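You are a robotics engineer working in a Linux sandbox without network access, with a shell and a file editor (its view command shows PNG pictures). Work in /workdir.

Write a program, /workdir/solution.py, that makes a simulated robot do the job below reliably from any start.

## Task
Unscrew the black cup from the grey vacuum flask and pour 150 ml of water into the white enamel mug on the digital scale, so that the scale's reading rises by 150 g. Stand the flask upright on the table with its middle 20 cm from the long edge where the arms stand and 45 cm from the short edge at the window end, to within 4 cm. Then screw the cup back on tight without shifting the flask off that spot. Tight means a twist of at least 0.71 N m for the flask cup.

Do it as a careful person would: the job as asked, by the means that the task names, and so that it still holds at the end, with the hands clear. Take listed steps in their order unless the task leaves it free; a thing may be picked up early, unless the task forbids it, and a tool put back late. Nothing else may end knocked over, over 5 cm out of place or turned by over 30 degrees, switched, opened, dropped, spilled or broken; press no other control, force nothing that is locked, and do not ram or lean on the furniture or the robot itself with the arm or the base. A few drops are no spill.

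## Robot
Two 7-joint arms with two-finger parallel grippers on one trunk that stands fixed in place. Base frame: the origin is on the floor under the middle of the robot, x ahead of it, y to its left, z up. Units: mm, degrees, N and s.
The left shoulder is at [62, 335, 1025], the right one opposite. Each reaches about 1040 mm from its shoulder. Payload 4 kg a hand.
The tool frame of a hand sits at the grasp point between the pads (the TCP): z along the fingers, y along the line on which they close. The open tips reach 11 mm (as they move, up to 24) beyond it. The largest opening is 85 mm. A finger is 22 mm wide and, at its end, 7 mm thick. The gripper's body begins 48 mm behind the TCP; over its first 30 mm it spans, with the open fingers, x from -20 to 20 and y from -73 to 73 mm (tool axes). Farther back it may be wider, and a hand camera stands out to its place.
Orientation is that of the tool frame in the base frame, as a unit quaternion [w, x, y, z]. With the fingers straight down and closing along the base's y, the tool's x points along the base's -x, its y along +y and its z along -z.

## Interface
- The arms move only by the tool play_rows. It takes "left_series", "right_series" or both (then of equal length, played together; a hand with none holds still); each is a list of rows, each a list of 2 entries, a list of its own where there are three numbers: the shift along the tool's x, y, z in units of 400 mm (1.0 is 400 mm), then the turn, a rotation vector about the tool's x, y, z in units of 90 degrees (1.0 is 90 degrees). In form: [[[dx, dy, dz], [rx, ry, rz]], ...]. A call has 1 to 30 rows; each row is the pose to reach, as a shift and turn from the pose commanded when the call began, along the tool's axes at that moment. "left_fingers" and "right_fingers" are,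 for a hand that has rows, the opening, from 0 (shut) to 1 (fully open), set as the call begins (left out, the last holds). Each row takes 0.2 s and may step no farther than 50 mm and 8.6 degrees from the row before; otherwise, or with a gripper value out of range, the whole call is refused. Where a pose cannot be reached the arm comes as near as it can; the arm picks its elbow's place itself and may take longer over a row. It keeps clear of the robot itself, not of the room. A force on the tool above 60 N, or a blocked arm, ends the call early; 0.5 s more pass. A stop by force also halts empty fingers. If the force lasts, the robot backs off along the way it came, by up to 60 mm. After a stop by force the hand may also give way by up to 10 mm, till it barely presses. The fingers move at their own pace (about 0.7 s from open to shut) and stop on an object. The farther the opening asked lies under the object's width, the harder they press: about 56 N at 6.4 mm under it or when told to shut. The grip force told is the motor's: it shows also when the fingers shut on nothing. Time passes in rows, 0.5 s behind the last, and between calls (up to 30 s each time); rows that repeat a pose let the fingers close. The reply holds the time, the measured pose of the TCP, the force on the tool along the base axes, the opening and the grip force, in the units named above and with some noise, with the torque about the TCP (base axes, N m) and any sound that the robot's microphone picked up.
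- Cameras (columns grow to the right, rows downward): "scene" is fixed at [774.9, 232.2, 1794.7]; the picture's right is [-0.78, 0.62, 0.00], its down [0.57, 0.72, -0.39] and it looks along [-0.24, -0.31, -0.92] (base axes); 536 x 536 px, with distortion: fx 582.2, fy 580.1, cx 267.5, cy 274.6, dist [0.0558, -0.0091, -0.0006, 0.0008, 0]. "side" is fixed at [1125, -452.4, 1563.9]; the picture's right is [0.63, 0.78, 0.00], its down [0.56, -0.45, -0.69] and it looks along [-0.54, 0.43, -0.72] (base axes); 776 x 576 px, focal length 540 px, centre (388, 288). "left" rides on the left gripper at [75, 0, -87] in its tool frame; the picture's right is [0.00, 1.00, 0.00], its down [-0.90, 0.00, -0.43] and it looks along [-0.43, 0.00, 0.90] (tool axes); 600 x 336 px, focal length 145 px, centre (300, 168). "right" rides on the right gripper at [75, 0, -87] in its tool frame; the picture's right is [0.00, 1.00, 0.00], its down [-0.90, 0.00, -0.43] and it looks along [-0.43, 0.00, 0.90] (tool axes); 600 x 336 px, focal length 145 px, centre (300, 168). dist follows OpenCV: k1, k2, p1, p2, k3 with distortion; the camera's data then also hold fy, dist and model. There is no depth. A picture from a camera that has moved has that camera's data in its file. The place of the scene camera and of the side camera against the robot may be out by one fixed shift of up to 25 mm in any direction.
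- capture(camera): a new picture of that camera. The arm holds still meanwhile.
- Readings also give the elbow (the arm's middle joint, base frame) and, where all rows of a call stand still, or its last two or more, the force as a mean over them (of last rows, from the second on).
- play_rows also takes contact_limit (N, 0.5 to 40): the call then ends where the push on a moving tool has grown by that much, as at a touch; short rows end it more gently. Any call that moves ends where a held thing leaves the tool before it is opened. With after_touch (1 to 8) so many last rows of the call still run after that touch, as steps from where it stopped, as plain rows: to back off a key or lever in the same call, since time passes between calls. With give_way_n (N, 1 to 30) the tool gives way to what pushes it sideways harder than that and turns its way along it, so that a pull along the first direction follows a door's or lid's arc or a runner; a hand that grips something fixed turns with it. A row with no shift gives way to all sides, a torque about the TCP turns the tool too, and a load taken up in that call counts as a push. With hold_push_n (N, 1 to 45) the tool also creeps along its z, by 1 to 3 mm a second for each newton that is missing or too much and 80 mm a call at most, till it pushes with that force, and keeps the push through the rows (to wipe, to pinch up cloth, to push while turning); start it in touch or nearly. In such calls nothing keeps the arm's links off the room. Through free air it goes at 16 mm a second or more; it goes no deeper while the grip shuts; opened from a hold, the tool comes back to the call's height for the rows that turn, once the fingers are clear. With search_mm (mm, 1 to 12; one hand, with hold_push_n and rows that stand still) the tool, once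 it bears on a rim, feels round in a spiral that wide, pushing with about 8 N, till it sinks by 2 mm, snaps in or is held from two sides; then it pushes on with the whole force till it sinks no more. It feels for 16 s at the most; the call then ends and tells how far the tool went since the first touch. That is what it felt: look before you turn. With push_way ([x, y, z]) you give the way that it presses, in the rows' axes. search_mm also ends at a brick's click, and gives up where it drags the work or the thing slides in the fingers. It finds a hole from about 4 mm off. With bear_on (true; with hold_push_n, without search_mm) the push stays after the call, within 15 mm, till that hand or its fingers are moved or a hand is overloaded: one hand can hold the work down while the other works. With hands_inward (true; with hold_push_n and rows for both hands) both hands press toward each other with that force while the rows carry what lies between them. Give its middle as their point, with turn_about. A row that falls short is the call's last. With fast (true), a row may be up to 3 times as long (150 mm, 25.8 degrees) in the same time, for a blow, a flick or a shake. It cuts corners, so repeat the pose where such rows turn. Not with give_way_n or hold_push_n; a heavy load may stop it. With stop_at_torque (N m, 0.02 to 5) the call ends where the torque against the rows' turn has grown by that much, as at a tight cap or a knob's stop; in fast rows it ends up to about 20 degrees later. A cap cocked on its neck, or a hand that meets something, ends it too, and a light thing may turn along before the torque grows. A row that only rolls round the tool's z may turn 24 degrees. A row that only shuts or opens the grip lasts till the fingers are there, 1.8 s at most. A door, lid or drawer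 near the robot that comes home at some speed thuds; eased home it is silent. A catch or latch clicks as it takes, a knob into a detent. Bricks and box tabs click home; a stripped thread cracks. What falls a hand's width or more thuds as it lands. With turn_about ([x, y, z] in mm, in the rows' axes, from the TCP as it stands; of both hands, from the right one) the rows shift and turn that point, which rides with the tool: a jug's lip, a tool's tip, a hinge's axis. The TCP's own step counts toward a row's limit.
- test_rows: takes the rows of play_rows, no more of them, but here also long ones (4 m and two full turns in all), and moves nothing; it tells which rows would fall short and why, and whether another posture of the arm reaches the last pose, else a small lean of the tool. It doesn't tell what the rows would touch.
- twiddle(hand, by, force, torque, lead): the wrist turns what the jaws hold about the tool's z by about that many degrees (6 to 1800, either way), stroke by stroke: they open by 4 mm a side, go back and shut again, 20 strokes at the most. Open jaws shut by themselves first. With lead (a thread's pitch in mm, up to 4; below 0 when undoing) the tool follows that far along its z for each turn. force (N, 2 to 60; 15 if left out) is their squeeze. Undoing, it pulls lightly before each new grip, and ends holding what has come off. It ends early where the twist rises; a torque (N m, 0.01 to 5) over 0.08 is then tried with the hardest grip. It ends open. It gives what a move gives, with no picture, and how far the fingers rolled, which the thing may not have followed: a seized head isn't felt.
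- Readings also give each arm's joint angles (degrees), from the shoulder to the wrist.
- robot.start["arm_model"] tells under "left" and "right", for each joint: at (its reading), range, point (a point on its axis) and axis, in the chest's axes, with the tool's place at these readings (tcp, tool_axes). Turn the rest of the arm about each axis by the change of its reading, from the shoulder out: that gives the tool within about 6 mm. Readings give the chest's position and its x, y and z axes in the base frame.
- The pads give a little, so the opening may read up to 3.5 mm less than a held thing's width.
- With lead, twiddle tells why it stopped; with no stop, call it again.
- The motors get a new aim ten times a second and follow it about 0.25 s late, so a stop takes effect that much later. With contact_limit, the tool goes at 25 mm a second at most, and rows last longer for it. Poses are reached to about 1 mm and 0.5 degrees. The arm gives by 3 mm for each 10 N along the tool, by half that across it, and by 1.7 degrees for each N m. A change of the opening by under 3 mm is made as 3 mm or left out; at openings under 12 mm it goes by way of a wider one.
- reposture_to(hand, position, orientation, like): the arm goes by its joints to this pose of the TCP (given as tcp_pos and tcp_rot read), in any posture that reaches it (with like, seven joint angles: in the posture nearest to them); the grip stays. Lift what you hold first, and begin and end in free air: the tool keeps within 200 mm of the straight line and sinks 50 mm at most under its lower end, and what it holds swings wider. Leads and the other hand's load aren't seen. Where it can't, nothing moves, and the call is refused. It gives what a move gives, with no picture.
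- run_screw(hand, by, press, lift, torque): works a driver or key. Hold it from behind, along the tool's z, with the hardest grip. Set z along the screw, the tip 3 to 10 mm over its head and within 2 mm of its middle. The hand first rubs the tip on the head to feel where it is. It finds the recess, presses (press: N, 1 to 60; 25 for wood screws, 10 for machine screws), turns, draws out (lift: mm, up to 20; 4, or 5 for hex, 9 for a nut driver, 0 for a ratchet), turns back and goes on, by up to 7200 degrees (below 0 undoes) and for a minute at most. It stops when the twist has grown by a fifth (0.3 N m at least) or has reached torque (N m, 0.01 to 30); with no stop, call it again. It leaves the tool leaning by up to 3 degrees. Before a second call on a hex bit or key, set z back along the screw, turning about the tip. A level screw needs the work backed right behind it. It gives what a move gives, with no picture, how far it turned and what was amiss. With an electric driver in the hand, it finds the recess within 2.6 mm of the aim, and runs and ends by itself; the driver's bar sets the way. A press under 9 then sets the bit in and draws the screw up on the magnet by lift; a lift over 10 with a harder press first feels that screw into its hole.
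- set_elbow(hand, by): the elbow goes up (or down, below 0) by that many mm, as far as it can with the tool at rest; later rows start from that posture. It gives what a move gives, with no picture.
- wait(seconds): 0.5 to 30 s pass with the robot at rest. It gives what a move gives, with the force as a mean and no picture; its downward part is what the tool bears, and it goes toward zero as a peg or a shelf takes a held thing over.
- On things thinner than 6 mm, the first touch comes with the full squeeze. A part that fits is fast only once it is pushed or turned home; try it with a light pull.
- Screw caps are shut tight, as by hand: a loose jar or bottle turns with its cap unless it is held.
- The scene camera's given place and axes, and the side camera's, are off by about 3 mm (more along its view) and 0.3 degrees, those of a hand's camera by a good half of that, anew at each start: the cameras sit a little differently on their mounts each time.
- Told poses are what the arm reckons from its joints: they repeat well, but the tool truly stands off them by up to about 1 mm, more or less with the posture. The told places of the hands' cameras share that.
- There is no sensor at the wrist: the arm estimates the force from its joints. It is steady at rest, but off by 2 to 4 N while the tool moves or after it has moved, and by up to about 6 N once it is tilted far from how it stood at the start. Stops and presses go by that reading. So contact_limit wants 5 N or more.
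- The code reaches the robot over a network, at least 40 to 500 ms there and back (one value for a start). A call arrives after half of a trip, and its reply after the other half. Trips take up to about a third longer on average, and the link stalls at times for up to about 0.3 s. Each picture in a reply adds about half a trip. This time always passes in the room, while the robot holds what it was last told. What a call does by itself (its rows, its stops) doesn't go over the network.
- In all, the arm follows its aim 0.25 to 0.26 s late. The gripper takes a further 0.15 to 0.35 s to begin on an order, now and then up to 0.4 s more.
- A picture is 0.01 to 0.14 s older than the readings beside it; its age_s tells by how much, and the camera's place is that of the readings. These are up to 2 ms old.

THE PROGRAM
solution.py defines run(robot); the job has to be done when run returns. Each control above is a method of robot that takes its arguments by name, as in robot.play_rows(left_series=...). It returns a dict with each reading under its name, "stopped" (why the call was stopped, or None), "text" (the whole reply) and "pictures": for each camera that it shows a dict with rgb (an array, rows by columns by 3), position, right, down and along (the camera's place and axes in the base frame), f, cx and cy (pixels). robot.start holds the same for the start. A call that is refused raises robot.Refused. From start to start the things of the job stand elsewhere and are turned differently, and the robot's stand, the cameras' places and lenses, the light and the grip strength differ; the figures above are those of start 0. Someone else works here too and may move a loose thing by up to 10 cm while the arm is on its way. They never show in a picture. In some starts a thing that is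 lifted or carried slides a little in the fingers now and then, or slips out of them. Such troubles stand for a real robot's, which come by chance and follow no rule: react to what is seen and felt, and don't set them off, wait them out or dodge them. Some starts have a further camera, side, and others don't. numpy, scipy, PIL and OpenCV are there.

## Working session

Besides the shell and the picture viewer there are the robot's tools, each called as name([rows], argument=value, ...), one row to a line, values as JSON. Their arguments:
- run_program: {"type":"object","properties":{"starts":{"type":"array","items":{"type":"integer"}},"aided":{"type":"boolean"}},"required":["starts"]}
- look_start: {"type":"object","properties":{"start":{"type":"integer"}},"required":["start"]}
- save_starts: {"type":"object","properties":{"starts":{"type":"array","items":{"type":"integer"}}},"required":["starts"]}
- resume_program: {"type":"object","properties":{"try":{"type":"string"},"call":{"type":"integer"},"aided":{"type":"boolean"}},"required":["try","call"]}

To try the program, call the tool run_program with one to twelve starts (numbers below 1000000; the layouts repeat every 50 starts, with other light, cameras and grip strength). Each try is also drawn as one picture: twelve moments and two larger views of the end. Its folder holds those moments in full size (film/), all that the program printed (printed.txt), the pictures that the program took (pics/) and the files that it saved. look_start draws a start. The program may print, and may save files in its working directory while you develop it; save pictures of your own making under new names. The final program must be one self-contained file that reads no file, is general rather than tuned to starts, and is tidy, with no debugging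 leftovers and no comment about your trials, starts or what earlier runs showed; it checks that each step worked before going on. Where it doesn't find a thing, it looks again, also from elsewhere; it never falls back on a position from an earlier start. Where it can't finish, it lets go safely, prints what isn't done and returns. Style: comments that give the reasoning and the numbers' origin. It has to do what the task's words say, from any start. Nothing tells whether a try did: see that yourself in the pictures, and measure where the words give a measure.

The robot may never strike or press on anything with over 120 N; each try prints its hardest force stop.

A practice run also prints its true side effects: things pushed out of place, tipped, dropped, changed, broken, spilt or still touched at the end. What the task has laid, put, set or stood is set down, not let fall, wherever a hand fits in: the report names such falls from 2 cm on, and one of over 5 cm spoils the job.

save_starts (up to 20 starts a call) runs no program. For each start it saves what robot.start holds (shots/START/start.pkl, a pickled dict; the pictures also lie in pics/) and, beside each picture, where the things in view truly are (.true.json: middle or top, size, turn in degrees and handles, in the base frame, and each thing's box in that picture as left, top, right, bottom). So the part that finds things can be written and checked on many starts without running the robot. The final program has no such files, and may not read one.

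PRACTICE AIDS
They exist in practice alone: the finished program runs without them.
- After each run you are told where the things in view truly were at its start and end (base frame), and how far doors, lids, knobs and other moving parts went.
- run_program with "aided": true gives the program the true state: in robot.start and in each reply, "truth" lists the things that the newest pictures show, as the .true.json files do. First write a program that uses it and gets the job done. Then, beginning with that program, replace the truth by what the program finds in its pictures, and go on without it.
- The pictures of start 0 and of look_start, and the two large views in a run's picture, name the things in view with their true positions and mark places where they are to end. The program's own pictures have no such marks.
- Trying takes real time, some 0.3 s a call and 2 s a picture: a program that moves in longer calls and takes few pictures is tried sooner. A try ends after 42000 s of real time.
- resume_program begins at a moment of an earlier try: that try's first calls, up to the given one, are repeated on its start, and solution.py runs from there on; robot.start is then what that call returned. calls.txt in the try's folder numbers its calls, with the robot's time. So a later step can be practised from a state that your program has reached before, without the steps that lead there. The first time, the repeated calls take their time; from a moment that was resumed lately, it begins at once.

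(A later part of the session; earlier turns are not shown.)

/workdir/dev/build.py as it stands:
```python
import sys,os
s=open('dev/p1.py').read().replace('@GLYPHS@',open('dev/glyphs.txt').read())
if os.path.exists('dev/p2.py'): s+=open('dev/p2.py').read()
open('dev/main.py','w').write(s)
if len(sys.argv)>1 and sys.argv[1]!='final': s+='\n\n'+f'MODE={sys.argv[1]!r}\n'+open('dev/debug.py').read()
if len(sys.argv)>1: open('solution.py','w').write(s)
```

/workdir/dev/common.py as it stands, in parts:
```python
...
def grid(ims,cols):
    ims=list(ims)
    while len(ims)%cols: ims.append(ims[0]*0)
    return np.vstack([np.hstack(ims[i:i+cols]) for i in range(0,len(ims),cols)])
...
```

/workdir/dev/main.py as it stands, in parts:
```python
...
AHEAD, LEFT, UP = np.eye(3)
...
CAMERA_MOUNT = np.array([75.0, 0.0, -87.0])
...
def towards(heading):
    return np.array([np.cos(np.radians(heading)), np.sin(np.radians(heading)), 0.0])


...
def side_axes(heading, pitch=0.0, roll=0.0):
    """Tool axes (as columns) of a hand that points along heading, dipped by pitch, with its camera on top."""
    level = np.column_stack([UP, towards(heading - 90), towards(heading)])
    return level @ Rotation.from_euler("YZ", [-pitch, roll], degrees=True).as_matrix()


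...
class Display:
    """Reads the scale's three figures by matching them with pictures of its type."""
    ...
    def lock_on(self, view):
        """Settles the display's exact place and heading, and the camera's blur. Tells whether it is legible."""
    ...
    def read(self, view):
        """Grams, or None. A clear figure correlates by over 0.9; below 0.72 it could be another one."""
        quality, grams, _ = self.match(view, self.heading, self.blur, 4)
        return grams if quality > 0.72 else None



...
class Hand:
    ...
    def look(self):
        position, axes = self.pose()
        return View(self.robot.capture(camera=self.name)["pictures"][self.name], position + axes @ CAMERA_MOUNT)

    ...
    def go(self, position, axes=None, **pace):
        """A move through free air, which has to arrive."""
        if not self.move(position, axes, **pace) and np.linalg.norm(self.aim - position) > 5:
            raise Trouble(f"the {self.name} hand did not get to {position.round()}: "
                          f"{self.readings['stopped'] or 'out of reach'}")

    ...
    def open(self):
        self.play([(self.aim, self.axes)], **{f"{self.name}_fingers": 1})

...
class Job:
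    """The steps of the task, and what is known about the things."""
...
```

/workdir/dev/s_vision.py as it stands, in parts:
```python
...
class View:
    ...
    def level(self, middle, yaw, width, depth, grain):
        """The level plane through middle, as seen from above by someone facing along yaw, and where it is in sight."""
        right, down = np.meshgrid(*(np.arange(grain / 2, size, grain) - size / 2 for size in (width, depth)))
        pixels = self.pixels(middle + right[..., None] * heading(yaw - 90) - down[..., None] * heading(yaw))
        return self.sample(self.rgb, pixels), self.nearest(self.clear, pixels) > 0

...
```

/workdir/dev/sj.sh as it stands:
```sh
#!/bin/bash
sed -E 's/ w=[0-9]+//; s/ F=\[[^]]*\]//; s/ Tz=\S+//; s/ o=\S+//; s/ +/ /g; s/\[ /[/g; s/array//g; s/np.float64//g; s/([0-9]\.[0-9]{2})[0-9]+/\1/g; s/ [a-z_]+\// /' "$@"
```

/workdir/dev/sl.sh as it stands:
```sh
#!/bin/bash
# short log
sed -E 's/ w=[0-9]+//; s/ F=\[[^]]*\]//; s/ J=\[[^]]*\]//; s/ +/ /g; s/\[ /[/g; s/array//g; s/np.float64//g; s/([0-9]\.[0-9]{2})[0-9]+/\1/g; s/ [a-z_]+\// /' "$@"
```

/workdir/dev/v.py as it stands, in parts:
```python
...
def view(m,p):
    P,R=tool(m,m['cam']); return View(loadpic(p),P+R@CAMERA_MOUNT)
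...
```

```bash
cd /workdir && grep -n -B3 -A22 "LOCK_ON" runs/014_start12/log.txt | bash dev/sl.sh | cut -c1-220 | sed -n '30,90p'; cat runs/014_start12/printed.txt | head -30
```

```text
91- 76 t=180.6 watch_scale L play p=[771.8 159. 838.9] dp=[0.7 -0.8 0.8] az=-65 Tz=-0.19,0.62 o=72.0 e=1121
92: LOCK_ON -> False (([814., 67., 768.]), np.int64(0), 1.0, (np.float32(0.80), 140))
93- 78 t=184.0 watch_scale L play p=[771.3 159.6 1039.4] dp=[0.2 -0.2 1.3] az=-20 Tz=-0.03,0.72 o=72.0 e=1368
94- FIND_DISPLAY -> None 
95- 80 t=187.5 leave_scale L play p=[774.5 176.6 1068.8] dp=[0.5 -0.4 0.8] az=-50 Tz=-0.20,0.79 o=72.0 e=1084
96- 81 t=190.7 watch_scale L play p=[771.5 158.3 838.5] dp=[0.4 -0.7 0.4] az=-65 Tz=0.24,0.94 o=72.0 e=1072
97: LOCK_ON -> False (([814. , 69.2, 768. ]), np.int64(0), 1.0, (np.float32(0.73), 140))
98- 83 t=193.8 watch_scale L play p=[771.2 158.4 1039.3] dp=[0.1 -0.6 1.2] az=-20 Tz=0.31,0.89 o=71.5 e=1329
99- FIND84 watch_scale mug [868.8 199.7 768. ] tilt=0.0 s=0.17 
100- FIND_DISPLAY -> None 
101- 85 t=197.6 leave_scale L play p=[774.8 178.8 1069. ] dp=[0.8 -0.4 1. ] az=-50 Tz=0.32,0.59 o=71.5 e=1040
102- 86 t=200.8 watch_scale L play p=[762.3 142. 839.7] dp=[0.8 -2.2 1.3] az=-55 Tz=-0.06,0.43 o=71.5 e=1062
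103: LOCK_ON -> False (([814. , 69.2, 768. ]), np.int64(0), 1.0, (np.float32(0.61), 140))
104- 88 t=204.5 watch_scale L play p=[762.2 144.2 1038.9] dp=[0.7 -0. 0.5] az=-20 Tz=0.44,0.59 o=71.5 e=1270
105- FIND_DISPLAY -> None 
106- 90 t=207.6 leave_scale L play p=[774.3 179. 1067.9] dp=[0.3 -0.3 -0.1] az=-50 Tz=0.06,0.67 o=71.5 e=1029
107- 91 t=211.0 watch_scale L play p=[790.8 156.8 839.7] dp=[0.5 -0.8 1.3] az=-75 Tz=-0.09,0.71 o=71.5 e=1010
108: LOCK_ON -> False (([814. , 69.2, 768. ]), np.int64(0), 1.0, (np.float32(0.57), 140))
109- 93 t=214.6 watch_scale L play p=[791. 157.6 1039.3] dp=[0.7 -0. 0.9] az=-20 Tz=0.14,0.70 o=71.5 e=1234
110- FIND94 watch_scale mug [827.8 51.5 768. ] tilt=0.0 s=0.14 
111- FIND94 watch_scale mug [802.8 -80.2 768. ] tilt=0.0 s=0.18 
112- FIND_DISPLAY -> None 
113- 95 t=218.7 leave_scale L play p=[774.7 178.8 1068.7] dp=[0.7 -0.4 0.7] az=-50 Tz=-0.07,0.62 o=71.5 e=1027
114- 96 t=220.9 hang_over R play p=[821.9 -133.4 883.2] dp=[0.5 -1.6 -1.8] az=45 Tz=0.25,0.68 o=73.2 e=1128
115- FIND97 check_hold open held [821.7 -133.5 749.6] tilt=0.1 s=0.60 err=[0.8 -1.3 -0.9] truetilt=0
116- CHECK_HOLD -> False (([-133.6, 0.4, 0.6]), ([57.3, -0.3, -0.2]))
117- 98 t=222.8 stand_flask R play p=[822.2 -133.3 883.3] dp=[-0. -1.5 3.7] az=45 Tz=0.25,0.61 o=73.2 e=1128
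118- 99 t=225.1 stand_flask R play p=[821.9 -133.3 883.2] dp=[-0.3 -1.5 3.6] az=45 Tz=0.18,0.63 o=85.2 e=1127 right_fingers=1
119-100 t=226.1 grip_flask R play p=[823. -133.6 863.3] dp=[0.9 -1.9 -1.7] az=45 Tz=0.10,0.79 o=85.2 e=1110
120- FIND101 find_flask open [821.3 -133. 750. ] tilt=0.0 s=0.58 err=[0.3 -1. 0.5] truetilt=0
121-102 t=227.6 grip_flask R play p=[822.1 -135. 862.8] dp=[0.8 -2. -2.2] az=45 Tz=0.11,0.63 o=85.2 e=1111
122-103 t=229.7 grip_flask R play p=[821.7 -134.3 862.9] dp=[0.4 -1.3 -2.1] az=45 Tz=0.13,0.77 o=73.6 e=1110 right_fingers=0
123-104 t=231.1 hang_over R play p=[822.2 -135.4 882.5] dp=[0.9 -2.4 -2.5] az=45 Tz=0.10,0.65 o=73.6 e=1128
124- FIND105 check_hold open held [822.8 -134.5 768.5] tilt=0.1 s=0.64 err=[-0.2 -1.3 -1. ] truetilt=0
125- CHECK_HOLD -> True (([-115., -0., -0.]), ([57.3, 0. , 0. ]))
126-106 t=235.8 hang_over R play p=[899.7 -105.6 867.2] dp=[0.7 -3.1 -2.8] az=0 Tz=-0.03,0.46 o=73.6 e=1092
127- FIND107 check_hold open held [900.6 -105.7 752.2] tilt=0.2 s=0.72 err=[1. -1.6 -2.3] truetilt=0
128- CHECK_HOLD -> True (([-115., -0., -0.]), ([57.3, 0. , 0. ]))
129-108 t=237.9 stand_flask R play p=[900. -105.4 863.2] dp=[1. -2.9 2.2] az=-0 Tz=-0.05,0.71 o=73.6 e=1087
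130-109 t=240.5 stand_flask R play p=[900.1 -105.5 862.1] dp=[1.1 -3. 1.1] az=-0 Tz=-0.03,0.48 o=84.8 e=1087 right_fingers=1
Could not pour 150 g: the scale's display could not be read, or the mug is not on the scale
Not done: pour 150 g
```

```bash
cd /workdir && cat runs/014_start17/log.txt | bash dev/sj.sh | cut -c1-200 | grep -v "READ ->\|NEXT_STEP" | sed -n '95,200p'; cat runs/014_start17/printed.txt | head
```

```text
 FIND81 check_hold open held [820.3 -77.4 771.4] tilt=0.4 s=0.59 err=[0.1 -0.9 1.9] truetilt=0
 CHECK_HOLD -> True (([-115., -0., -0.]), ([57.3, 0. , 0. ]))
 82 t=159.9 hang_over R play p=[820.7 -77.3 885.2] dp=[-1.9 0.9 0.2] az=-10 J=[11 81 -44 79 -21 -88 47] e=1094
 FIND83 check_hold open held [819.9 -76.3 771.6] tilt=0.5 s=0.67 err=[-0.5 -0.3 0.1] truetilt=0
 CHECK_HOLD -> True (([-115., -0., -0.]), ([57.3, 0. , 0. ]))
 84 t=161.6 brace R repo p=[822.8 -77.7 884.2] dp= az=-10 J=[16 77 -33 79 -28 -84 40] e=1121
 85 t=162.8 brace R repo p=[822.6 -77.9 884.5] dp= az=-10 J=[21 74 -23 80 -35 -80 34] e=1141
 86 t=164.1 brace R repo p=[822. -78.3 884.5] dp= az=-10 J=[26 72 -13 80 -40 -76 28] e=1154
 87 t=165.3 brace R repo p=[822.6 -78.1 885.7] dp= az=-10 J=[32 71 -3 80 -46 -71 22] e=1160
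 88 t=166.5 brace R repo p=[822.1 -78.4 885.3] dp= az=-10 J=[38 71 7 80 -50 -66 17] e=1160
 89 t=167.8 brace R repo p=[822.8 -78.5 885.2] dp= az=-10 J=[43 72 17 81 -55 -60 12] e=1153
 90 t=171.4 brace R set_ p=[822.6 -78.9 884.9] dp= az=-10 J=[3 95 -70 79 1 -92 69] e=991 by=-164.77
 91 t=172.3 hang_over R play p=[822.5 -78.3 885.1] dp=[0.1 0.9 0.1] az=-10 J=[3 95 -70 79 1 -92 69] e=991
 FIND92 check_hold open held [822.5 -77.3 771.5] tilt=0.4 s=0.67 err=[-0.7 -0.1 0. ] truetilt=0
 CHECK_HOLD -> True (([-115., -0., -0.]), ([57.3, 0. , 0. ]))
 93 t=174.7 hang_over R play p=[884.5 -50.8 884.7] dp=[0.5 1. -0.3] az=-10 J=[9 96 -71 61 -1 -80 70] e=985
 FIND94 check_hold open held [884.5 -49.5 772. ] tilt=0.4 s=0.68 err=[-0.6 0.6 0.5] truetilt=0
 CHECK_HOLD -> True (([-115., -0., -0.]), ([57.3, 0. , 0. ]))
 FIND95 pour mug [914.9 122.8 768. ] tilt=0.0 s=0.65 
 96 t=176.3 pour R play p=[884.4 -51.4 885.8] dp=[0.4 0.6 0.8] az=-10 J=[9 96 -71 61 -1 -80 70] e=986
 97 t=177.7 tilt_to R play p=[887.3 -33.6 891.1] dp=[0.2 0.8 0.2] az=-10 J=[12 94 -68 57 -4 -79 84] e=998
 98 t=179.0 brace R repo p=[883.3 -34.8 869.2] dp= az=-10 J=[14 91 -57 58 -13 -78 77] e=1021
 99 t=180.2 brace R repo p=[883.4 -34.3 868.4] dp= az=-10 J=[16 87 -46 58 -21 -76 70] e=1049
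100 t=181.5 brace R repo p=[883.7 -35.2 868.1] dp= az=-10 J=[20 84 -35 58 -30 -73 65] e=1072
101 t=182.8 brace R repo p=[883.3 -35.1 868.1] dp= az=-10 J=[24 81 -25 59 -37 -70 59] e=1090
102 t=183.9 brace R repo p=[883.5 -36.2 868.2] dp= az=-10 J=[27 80 -16 59 -42 -66 56] e=1100
103 t=185.2 brace R repo p=[883.8 -36.2 868.2] dp= az=-10 J=[31 79 -6 59 -49 -62 51] e=1107
104 t=186.4 brace R repo p=[883.9 -36.4 868.3] dp= az=-10 J=[35 79 4 59 -55 -58 47] e=1108
105 t=187.6 brace R repo p=[885.4 -35.3 878.1] dp= az=-10 J=[39 78 13 59 -61 -54 44] e=1109
106 t=189.5 brace R repo p=[887.6 -35.1 889.8] dp= az=-10 J=[43 78 22 60 -67 -49 41] e=1107
107 t=192.3 brace R set_ p=[887.4 -34.2 890. ] dp= az=-10 J=[59 94 73 60 -114 -19 42] e=987 by=-118.77
108 t=194.4 tilt_to R play p=[890.3 -12.5 888.4] dp=[-0.7 0.1 -0.2] az=-10 J=[58 92 66 56 -111 -25 61] e=1005
109 t=195.8 tilt_to R play p=[895.8 14.7 879.7] dp=[-0.1 -0.7 1.5] az=-10 J=[54 91 57 47 -112 -32 85] e=1013
 FIND110 check_hold open held [881.3 -62.4 799.9] tilt=44.6 s=0.66 err=[-0.7 0.9 2.1] truetilt=45
 CHECK_HOLD -> True (([-115., -0., -0.]), ([57.3, 0. , 0. ]))
111 t=197.0 tilt_to R play p=[895.5 15.6 879.3] dp=[-0.4 0.2 1.1] az=-10 J=[54 91 57 47 -112 -32 85] e=1012
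113 t=198.0 tilt_to R play p=[894.6 10.2 874.7] dp=[-0.4 -0.2 0.6] az=-10 J=[55 92 58 48 -112 -31 87] e=1008
115 t=199.1 tilt_to R play p=[894.3 5.8 870.2] dp=[0.1 -0.1 0.6] az=-10 J=[55 92 58 49 -110 -31 90] e=1006
117 t=200.0 tilt_to R play p=[893.7 2.1 865.7] dp=[0.1 0.1 1.2] az=-10 J=[55 92 58 49 -109 -31 92] e=1003
119 t=201.0 tilt_to R play p=[892.7 -1.1 864.6] dp=[-0.3 0.2 0.3] az=-10 J=[55 92 58 50 -108 -31 95] e=1003
121 t=201.9 tilt_to R play p=[892. -3.9 866.3] dp=[-0.5 0. 0.5] az=-10 J=[55 92 58 51 -107 -31 98] e=1006
123 t=202.9 tilt_to R play p=[892.3 -5.5 869.2] dp=[0.1 0.4 1.1] az=-10 J=[55 91 58 52 -106 -31 101] e=1010
125 t=204.0 tilt_to R play p=[891.4 -6.5 871. ] dp=[-0.6 0.5 0.6] az=-10 J=[55 91 59 52 -106 -30 104] e=1009
127 t=204.9 tilt_to R play p=[892.2 -7.7 873.5] dp=[0.3 -0.2 1.1] az=-10 J=[55 91 58 52 -106 -30 106] e=1012
129 t=206.0 tilt_to R play p=[891.6 -7.7 876.1] dp=[-0.2 0.1 1.1] az=-10 J=[55 91 58 53 -105 -30 108] e=1014
131 t=207.0 tilt_to R play p=[891.5 -7.9 877.6] dp=[-0.3 -0. 0.4] az=-10 J=[55 90 58 53 -105 -30 109] e=1016
133 t=207.9 tilt_to R play p=[891.6 -8. 879.2] dp=[-0.2 -0.1 0.1] az=-10 J=[55 90 58 53 -105 -30 110] e=1017
135 t=208.9 tilt_to R play p=[891.9 -8.2 881.1] dp=[0.1 -0.4 0.4] az=-10 J=[55 90 58 53 -104 -30 112] e=1020
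137 t=209.9 tilt_to R play p=[891.6 -7.5 882.7] dp=[-0.2 0.2 0.5] az=-10 J=[55 90 58 53 -104 -30 112] e=1021
139 t=210.8 tilt_to R play p=[891.7 -7.5 883.9] dp=[-0.2 0.1 0.4] az=-10 J=[55 90 58 53 -104 -30 114] e=1023
141 t=211.8 tilt_to R play p=[892.1 -7.4 885.5] dp=[0.2 0.1 1. ] az=-10 J=[55 89 58 54 -104 -30 114] e=1025
143 t=212.7 tilt_to R play p=[892.2 -7.4 886. ] dp=[0.3 -0. 0.6] az=-10 J=[55 89 57 54 -104 -30 115] e=1026
145 t=213.8 tilt_to R play p=[891.9 -7. 886.8] dp=[-0. 0.2 0.6] az=-10 J=[55 89 57 54 -104 -30 115] e=1025
147 t=214.8 tilt_to R play p=[892.2 -7. 887.9] dp=[0.2 0.1 1.1] az=-10 J=[55 89 57 54 -104 -30 116] e=1027
149 t=215.7 tilt_to R play p=[892.2 -7. 888.1] dp=[0.2 0. 0.8] az=-10 J=[55 89 57 54 -103 -30 116] e=1026
151 t=216.7 tilt_to R play p=[892. -7.3 888.7] dp=[0. -0.4 0.8] az=-10 J=[55 89 57 54 -103 -30 117] e=1027
153 t=217.7 tilt_to R play p=[891.9 -6.2 889.4] dp=[-0.1 0.6 1. ] az=-10 J=[55 89 57 54 -103 -30 117] e=1028
155 t=218.6 tilt_to R play p=[891.6 -6.8 889.5] dp=[-0.4 -0. 1. ] az=-10 J=[55 89 57 54 -103 -30 118] e=1029
157 t=219.6 tilt_to R play p=[891.8 -7. 889.6] dp=[-0.2 -0.2 1.3] az=-10 J=[55 89 57 54 -103 -30 117] e=1029
159 t=221.3 tilt_to R play p=[891.8 -7.3 871.8] dp=[-0.1 0.1 0.2] az=-10 J=[55 91 59 52 -106 -30 105] e=1009
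 WEIGH -> 288.0 
163 t=224.0 tilt_to R play p=[895.3 15.5 879.5] dp=[-0.6 0.1 1.3] az=-10 J=[54 91 58 47 -113 -32 85] e=1010
 FIND164 check_hold open held [880.9 -61.7 799.9] tilt=44.6 s=0.66 err=[-0.1 1.7 1.9] truetilt=45
 CHECK_HOLD -> True (([-115., -0., -0.]), ([57.3, 0. , 0. ]))
165 t=227.4 tilt_to R play p=[883.7 -52. 886.2] dp=[-0.3 -0. 1.2] az=-10 J=[60 98 79 64 -115 -14 22] e=963
 FIND166 check_hold open held [883.9 -51.3 775.1] tilt=0.3 s=0.67 err=[-0.3 0. 3.6] truetilt=0
 CHECK_HOLD -> True (([-115., -0., -0.]), ([57.3, 0. , 0. ]))
167 t=228.6 hang_over R play p=[883.7 -51.9 885.9] dp=[-0.3 0.1 0.9] az=-10 J=[60 98 79 64 -115 -15 22] e=963
 FIND168 check_hold open held [884.1 -51.1 774.7] tilt=0.3 s=0.68 err=[-0.2 0.3 2.2] truetilt=0
 CHECK_HOLD -> True (([-115., -0., -0.]), ([57.3, 0. , 0. ]))
169 t=230.2 hang_over R play p=[901. -50.4 884. ] dp=[-1. 1.1 -1. ] az=0 J=[55 119 120 68 -134 14 5] e=818
 FIND170 check_hold open held [900. -50. 771.2] tilt=0.4 s=0.68 err=[-1.2 0.6 -0.3] truetilt=0
 CHECK_HOLD -> True (([-115., -0., -0.]), ([57.3, 0. , 0. ]))
171 t=232.6 stand_flask R play p=[901.7 -51.1 863.7] dp=[-0.3 0.4 2.7] az=-0 J=[55 120 118 67 -133 10 4] e=811
172 t=234.0 stand_flask R play p=[901.7 -51.1 862.4] dp=[-0.3 0.4 1.4] az=-0 J=[55 120 118 67 -133 10 4] e=811 right_fingers=1
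173 t=235.4 stand_on_spot R play p=[841.3 -51.9 861.9] dp=[-0.7 -0.4 0.9] az=0 J=[62 126 120 80 -138 18 4] e=771
174 t=237.2 sight R play p=[781.3 -52.3 971. ] dp=[-0.7 -0.8 1. ] az=-0 J=[69 119 120 97 -142 32 20] e=818
 FIND175 find_flask open [903.6 -50.8 750. ] tilt=0.0 s=0.57 err=[1.6 0.2 0.5] truetilt=0
176 t=241.0 stand_on_spot R set_ p=[781.3 -51.6 971.1] dp= az=0 J=[75 102 96 97 -172 23 70] e=934 by=400.0 !! right hand out of reach, approached as far as the arm can: row 1
177 t=243.2 leave_scale L play p=[776.2 231.3 1067.7] dp=[0.2 -0.7 -0.3] az=-50 J=[-48 81 -93 84 36 20 46] e=1095
178 t=244.0 put_cup_on L play p=[776.2 231.6 1062.3] dp=[0.2 -0.4 -0.7] az=-50 J=[-48 82 -93 84 36 19 47] e=1090
179 t=246.9 put_cup_on L play p=[903.6 -51. 1062.4] dp=[0. -0.2 -0.6] az=-55 J=[-5 84 -92 40 38 26 51] e=1077
180 t=248.0 sight R play p=[784.8 -67.3 969.3] dp=[0.1 0.2 -0.7] az=8 J=[69 109 104 102 -174 40 63] e=885
182 t=249.5 sight R play p=[793. -78.9 970.3] dp=[-59.9 80.7 0.3] az=15 J=[55 126 130 103 -175 52 36] e=773 !! right hand out of reach, approached as far as the arm can: row 2 (row 2: joint 2, 5 at it
183 t=250.3 let_go L play p=[903.5 -51.7 1069.5] dp=[-0.1 -0.9 -0.5] az=-55 J=[-5 83 -92 40 37 26 50] e=1082
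184 t=253.1 leave_scale L play p=[775.8 230.6 1067.6] dp=[-0.2 -1.4 -0.4] az=-50 J=[-48 82 -93 83 37 20 46] e=1090
185 t=254.0 let_go R set_ p=[793.1 -78.5 970.4] dp= az=15 J=[55 126 130 103 -175 52 36] e=773 by=400.0 !! right hand out of reach, approached as far as the arm can: row 1
186 t=254.8 let_go R play p=[791.3 -81.9 972.4] dp=[85.7 166.9 -27.6] az=15 J=[54 126 130 104 -176 54 36] e=774 !! right hand out of reach, approached as far as the arm can: row 1 (row 1: joint 2, 5 a
The scale's reading rose by 148 g.
Could not screw the cup on tight: the right hand did not get to [ 853. -160.  970.]: out of reach
Could not take the hands clear: the right hand did not get to [ 706. -249. 1000.]: out of reach
Not done: screw the cup on tight
```

```bash
cd /workdir && sed -n 70,80p runs/014_start12/calls.txt; grep -n "LOCK_ON" runs/014_*/log.txt | bash dev/sl.sh | cut -c1-200; cat dev/kin.py; cat dev/v.py
```

```text
70 167.6 s play_rows
71 169.7 s play_rows
72 171.3 s play_rows
73 171.6 s capture
74 173.7 s play_rows
75 177.5 s play_rows
76 180.6 s play_rows
77 180.9 s capture
78 184.0 s play_rows
79 184.2 s capture
80 187.5 s play_rows
runs/014_start0/log.txt:15: LOCK_ON -> True (([713. , 70.8, 768. ]), np.int64(1), 1.5, (np.float32(0.95), 140))
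runs/014_start0/log.txt:92: LOCK_ON -> True (([713.5, 71. , 768. ]), np.int64(-2), 1.5, (np.float32(0.94), 140))
runs/014_start12/log.txt:15: LOCK_ON -> True (([814. , 67.8, 768. ]), np.int64(0), 1.0, (np.float32(0.94), 140))
runs/014_start12/log.txt:92: LOCK_ON -> False (([814., 67., 768.]), np.int64(0), 1.0, (np.float32(0.80), 140))
runs/014_start12/log.txt:97: LOCK_ON -> False (([814. , 69.2, 768. ]), np.int64(0), 1.0, (np.float32(0.73), 140))
runs/014_start12/log.txt:103: LOCK_ON -> False (([814. , 69.2, 768. ]), np.int64(0), 1.0, (np.float32(0.61), 140))
runs/014_start12/log.txt:108: LOCK_ON -> False (([814. , 69.2, 768. ]), np.int64(0), 1.0, (np.float32(0.57), 140))
runs/014_start14/log.txt:15: LOCK_ON -> True (([712.5, 72.8, 768. ]), np.int64(1), 2.0, (np.float32(0.92), 140))
runs/014_start14/log.txt:91: LOCK_ON -> True (([713. , 72.5, 768. ]), np.int64(1), 2.0, (np.float32(0.92), 140))
runs/014_start17/log.txt:15: LOCK_ON -> True (([814.5, 121.2, 768. ]), np.int64(0), 1.5, (np.float32(0.94), 140))
runs/014_start17/log.txt:91: LOCK_ON -> True (([816., 122., 768.]), np.int64(0), 1.5, (np.float32(0.86), 140))
runs/014_start2/log.txt:15: LOCK_ON -> True (([763. , 20.8, 768. ]), np.int64(0), 1.0, (np.float32(0.93), 140))
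runs/014_start2/log.txt:91: LOCK_ON -> True (([764. , 20.5, 768. ]), np.int64(1), 1.0, (np.float32(0.94), 140))
runs/014_start22/log.txt:15: LOCK_ON -> True (([814.5, 20.2, 768. ]), np.int64(0), 1.0, (np.float32(0.91), 140))
runs/014_start22/log.txt:91: LOCK_ON -> True (([814.5, 20.5, 768. ]), np.int64(0), 1.0, (np.float32(0.94), 140))
runs/014_start3/log.txt:15: LOCK_ON -> True (([762.5, 70.2, 768. ]), np.int64(1), 1.0, (np.float32(0.89), 140))
runs/014_start3/log.txt:91: LOCK_ON -> True (([762. , 71.5, 768. ]), np.int64(0), 1.0, (np.float32(0.91), 140))
runs/014_start4/log.txt:15: LOCK_ON -> True (([813. , 20.2, 768. ]), np.int64(1), 1.0, (np.float32(0.91), 140))
runs/014_start4/log.txt:91: LOCK_ON -> True (([813. , 19.5, 768. ]), np.int64(0), 1.0, (np.float32(0.94), 140))
runs/014_start6/log.txt:15: LOCK_ON -> True (([815. , 19.2, 768. ]), np.int64(0), 1.0, (np.float32(0.92), 140))
runs/014_start6/log.txt:94: LOCK_ON -> True (([814.5, 19.5, 768. ]), np.int64(0), 1.0, (np.float32(0.90), 140))
runs/014_start7/log.txt:15: LOCK_ON -> True (([766. , 69.2, 768. ]), np.int64(0), 1.0, (np.float32(0.95), 140))
runs/014_start7/log.txt:100: LOCK_ON -> True (([766.5, 69.5, 768. ]), np.int64(1), 1.0, (np.float32(0.94), 140))
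import numpy as np
from scipy.spatial.transform import Rotation as Rot
def rv(v):
    t=np.linalg.norm(v)
    if t<1e-12: return np.eye(3)
    k=v/t; K=np.array([[0,-k[2],k[1]],[k[2],0,-k[0]],[-k[1],k[0],0]])
    return np.eye(3)+np.sin(t)*K+(1-np.cos(t))*K@K
def side_axes(az,pitch=0.,roll=0.):
    a,p=np.radians([az,pitch])
    z=np.array([np.cos(a)*np.cos(p),np.sin(a)*np.cos(p),-np.sin(p)])
    y=np.array([np.sin(a),-np.cos(a),0]); x=np.cross(y,z)
    return np.stack([x,y,z],1)@rv(np.array([0,0,np.radians(roll)]))
class Model:
    def __init__(s,start,hand):
        m=start['arm_model'][hand]; C=np.array(start['chest axes']).T; o=np.array(start['chest position'])
        s.at=np.array(m['at']); s.ax=np.array(m['axis'])@C.T; s.ax/=np.linalg.norm(s.ax,axis=1)[:,None]; s.pt=np.array(m['point'])@C.T+o
        s.rng=np.array(m['range']); s.tcp=C@m['tcp']+o; s.R=C@np.array(m['tool_axes']).T
    def fk(s,q):
        R=np.eye(3); t=np.zeros(3); A=[];P=[]
        for i in range(7):
            A.append(R@s.ax[i]); P.append(R@s.pt[i]+t)
            r=rv(s.ax[i]*np.radians(q[i]-s.at[i])); t=t+R@(s.pt[i]-r@s.pt[i]); R=R@r
        return R@s.tcp+t,R@s.R,np.array(A),np.array(P)
    def ik(s,p,R,q0,pref=None,n=80):
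        q=np.array(q0,float)
        for it in range(n):
            p1,R1,A,P=s.fk(q)
            e=np.r_[(p-p1)/300,Rot.from_matrix(R@R1.T).as_rotvec()]
            J=np.vstack([np.cross(A,p1-P).T/300,A.T])
            Ji=J.T@np.linalg.inv(J@J.T+1e-3*np.eye(6))
            dq=Ji@e
            if pref is not None and it<n-15:
                g=np.zeros(7); g[2]=np.radians(pref-q[2])*.3
                dq+=(np.eye(7)-Ji@J)@g
            elif np.linalg.norm(e)<1e-4: break
            dq*=min(1,.3/max(np.abs(dq).max(),1e-9))
            q=np.clip(q+np.degrees(dq),s.rng[:,0]+2,s.rng[:,1]-2)
        return q,np.linalg.norm(e)*300
import sys,time; sys.path.insert(0,'dev')
from common import *; from main import *
np.set_printoptions(precision=1,suppress=True,linewidth=200)
def tool(m,h):
    q=m[h+'_tcp_rot']; return np.array(m[h+'_tcp_pos']),Rotation.from_quat([*q[1:],q[0]]).as_matrix()
def view(m,p):
    P,R=tool(m,m['cam']); return View(loadpic(p),P+R@CAMERA_MOUNT)
def corner(run):
    T={}
    for f in glob.glob(f"shots/{int(run.split('start')[1])%50}/pics/*.true.json"):
        for t in json.load(open(f))['things']: T[t['name']]=t
    return np.array(T['work table front']['top'])+[-160,-500,0]
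```

View /workdir/runs/014_start12/film.png

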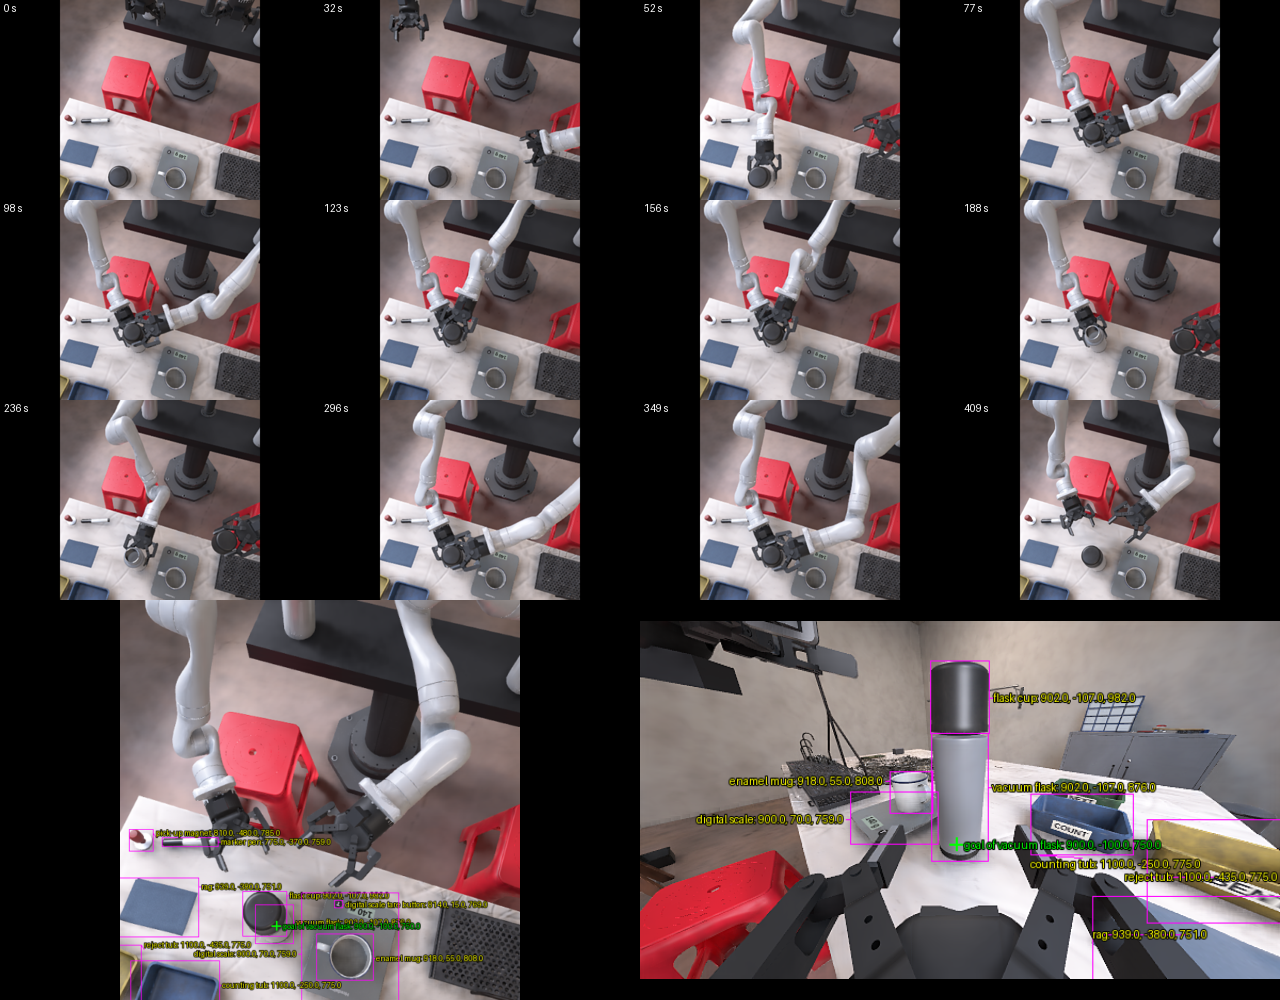

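```bash
cd /workdir && cat > dev/mkprobe.py <<'EOF'
import sys
s=open('dev/main.py').read()+"\n\nMODE='wet'\n"+open('dev/debug.py').read()+"\n"+open(sys.argv[1]).read()
open('solution.py','w').write(s)
EOF
cat > dev/pr1.py <<'EOF'
def run(robot):
    job=Job(robot); job.display=Display(np.array([814.,67.8,768]),0)
    L=job.left
    for heading,pitch,back,up in ((-65,50,100,185),(-55,45,100,185),(-75,45,100,185),(-45,50,100,185),(-30,50,100,185),(-65,40,120,185),(-65,30,130,170)):
        axes=side_axes(heading,pitch); eye=job.display.middle-back*towards(heading)+up*UP
        L.go(eye-axes@CAMERA_MOUNT,axes,step=20)
        v=L.look(); job.display.lock_on(v)
EOF
python3 dev/build.py; python3 dev/mkprobe.py dev/pr1.py
```

```text
(no output)
```

resume_program(try="014_start12", call=76, aided=true)

```text
start 12: the program ran to its end; ended at 197 s after 14 calls; force stops 0; side effects: flask is still touched; flask/cap is still touched; picture: runs/015_start12/film.png
truly, at the start (base frame, mm): vacuum flask middle [980.0, -124.0, 876.0], turned 6.0 degrees; enamel mug middle [918.0, 55.0, 808.0], turned -90.0 degrees; work table front top [860.0, -50.0, 750.0], turned -90.0 degrees
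truly, at the end (base frame, mm): vacuum flask middle [822.0, -132.0, 877.0], turned 27.0 degrees; enamel mug middle [918.0, 55.0, 808.0], turned -90.0 degrees; work table front top [860.0, -50.0, 750.0], turned -90.0 degrees; flask cup middle [776.0, 151.0, 831.0], turned 12.0 degrees; digital scale tare button middle [814.0, 15.0, 769.0], slid to -0.0 (shut 0.0, open 2.0); digital scale middle [900.0, 70.0, 759.0], turned -90.0 degrees; heaped strip middle [972.0, 305.0, 756.0], turned -54.0 degrees; marker pen middle [775.0, -370.0, 759.0], turned -70.0 degrees; heaped strip middle [978.0, 309.0, 758.0], turned -36.0 degrees; heaped strip middle [938.0, 351.0, 758.0], turned -58.0 degrees; heaped strip middle [973.0, 320.0, 751.0], turned -52.0 degrees; heaped strip middle [965.0, 331.0, 756.0], turned -30.0 degrees; heaped strip middle [982.0, 314.0, 756.0], turned 56.0 degrees; heaped strip middle [1028.0, 235.0, 756.0], turned -38.0 degrees; heaped strip middle [978.0, 325.0, 760.0], turned -15.0 degrees; heaped strip middle [1032.0, 223.0, 755.0], turned 1.0 degrees
truly, parts that move: digital scale tare button slides from 0 (shut) to 2 (open) mm: -0 at the start, -0 to -0 on the way, -0 at the end
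```

```bash
cd /workdir && ls runs/015_start12 runs/015_start12/pics; grep LOCK runs/015_start12/log.txt | bash dev/sl.sh; cat > dev/t8.py <<'EOF'
from v import *
run=sys.argv[1]
ps=sorted(glob.glob(f'{run}/pics/*left.png'))
ms=[json.loads(l) for l in open(f'{run}/meta.jsonl')]
ps=ps[-len(ms):]
ims=[]
for m,p in zip(ms,ps):
    v=view(m,p); im=v.level(np.array([814,67.8,768.]),0,100,60,0.4)[0]
    ims.append(np.clip(im,0,255).astype(np.uint8)[:,:,::-1])
a=grid(ims,4); b=cv2.imread(ps[0]); b=cv2.resize(b,(a.shape[1],int(336*a.shape[1]/600)))
cv2.imwrite('dev/z.png',np.vstack([a,b]))
EOF
cd /workdir && PYTHONPATH=dev python3 dev/t8.py runs/015_start12
```

```text
runs/015_start12:
calls.txt
film
film.png
log.txt
meta.jsonl
pics
printed.txt
solution.py

runs/015_start12/pics:
103_left.json
103_left.png
105_left.json
105_left.png
107_left.json
107_left.png
110_left.json
110_left.png
112_left.json
112_left.png
114_left.json
114_left.png
116_left.json
116_left.png
 LOCK_ON -> True (([814. , 67.5, 768. ]), np.int64(1), 1.0, (np.float32(0.87), 140))
 LOCK_ON -> False (([814. , 67.5, 768. ]), np.int64(1), 1.0, (np.float32(0.13), 740))
 LOCK_ON -> False (([814. , 67.5, 768. ]), np.int64(1), 1.0, (np.float32(0.04), 610))
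 LOCK_ON -> True (([814.5, 68.3, 768. ]), np.int64(0), 1.0, (np.float32(0.93), 140))
 LOCK_ON -> True (([814.5, 67.6, 768. ]), np.int64(0), 1.0, (np.float32(0.95), 140))
 LOCK_ON -> False (([814.5, 67.6, 768. ]), np.int64(0), 1.0, (np.float32(-0.12), 710))
 LOCK_ON -> False (([814.5, 67.6, 768. ]), np.int64(0), 1.0, (np.float32(0.37), 602))Traceback (most recent call last):
  File "/workdir/dev/t8.py", line 1, in <module>
    from v import *
  File "/workdir/dev/v.py", line 2, in <module>
    from common import *; from main import *
    ^^^^^^^^^^^^^^^^^^^^
  File "/workdir/dev/common.py", line 1, in <module>
    import pickle, json, numpy as np, cv2, glob, os
ModuleNotFoundError: No module named 'cv2'
```

View /workdir/dev/z.png

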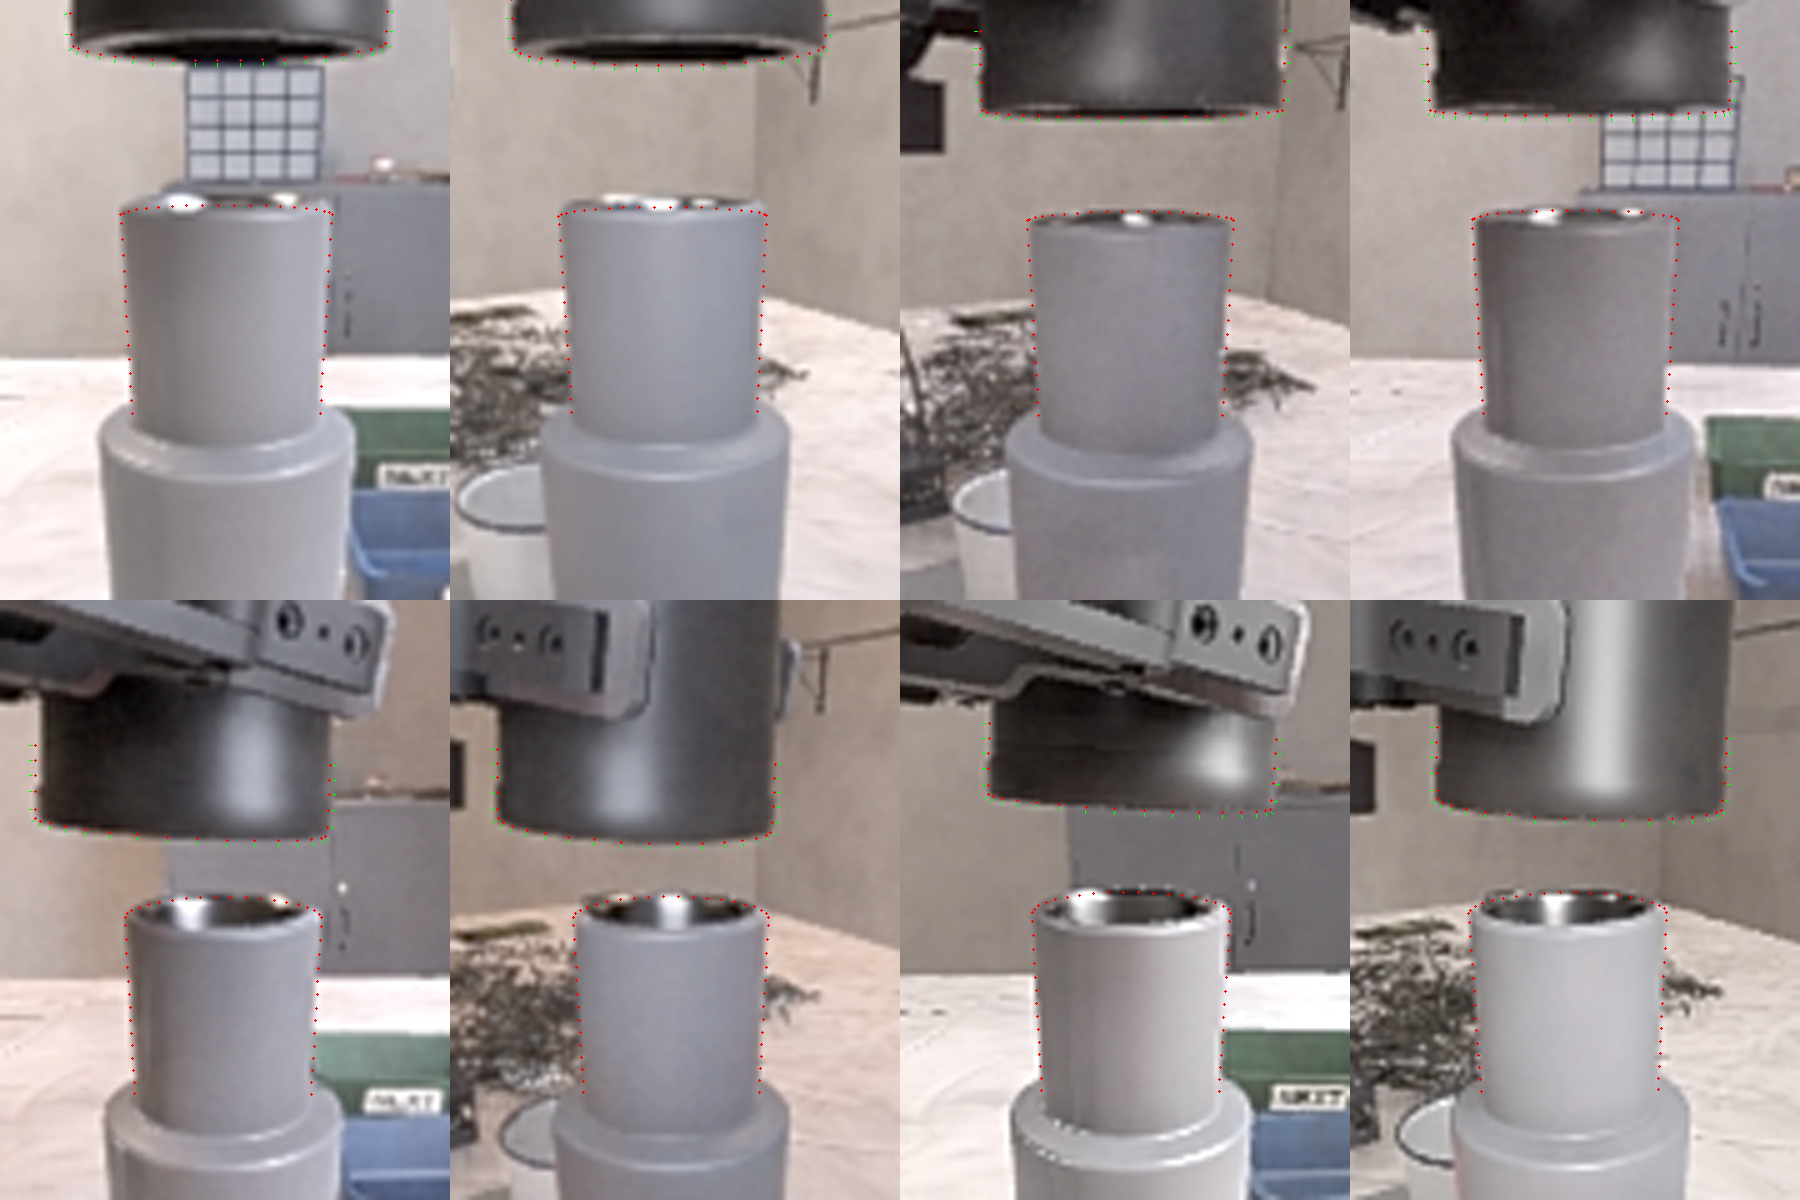

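```bash
cd /workdir && python3 dev/t8.py runs/015_start12
```

```text
(no output)
```

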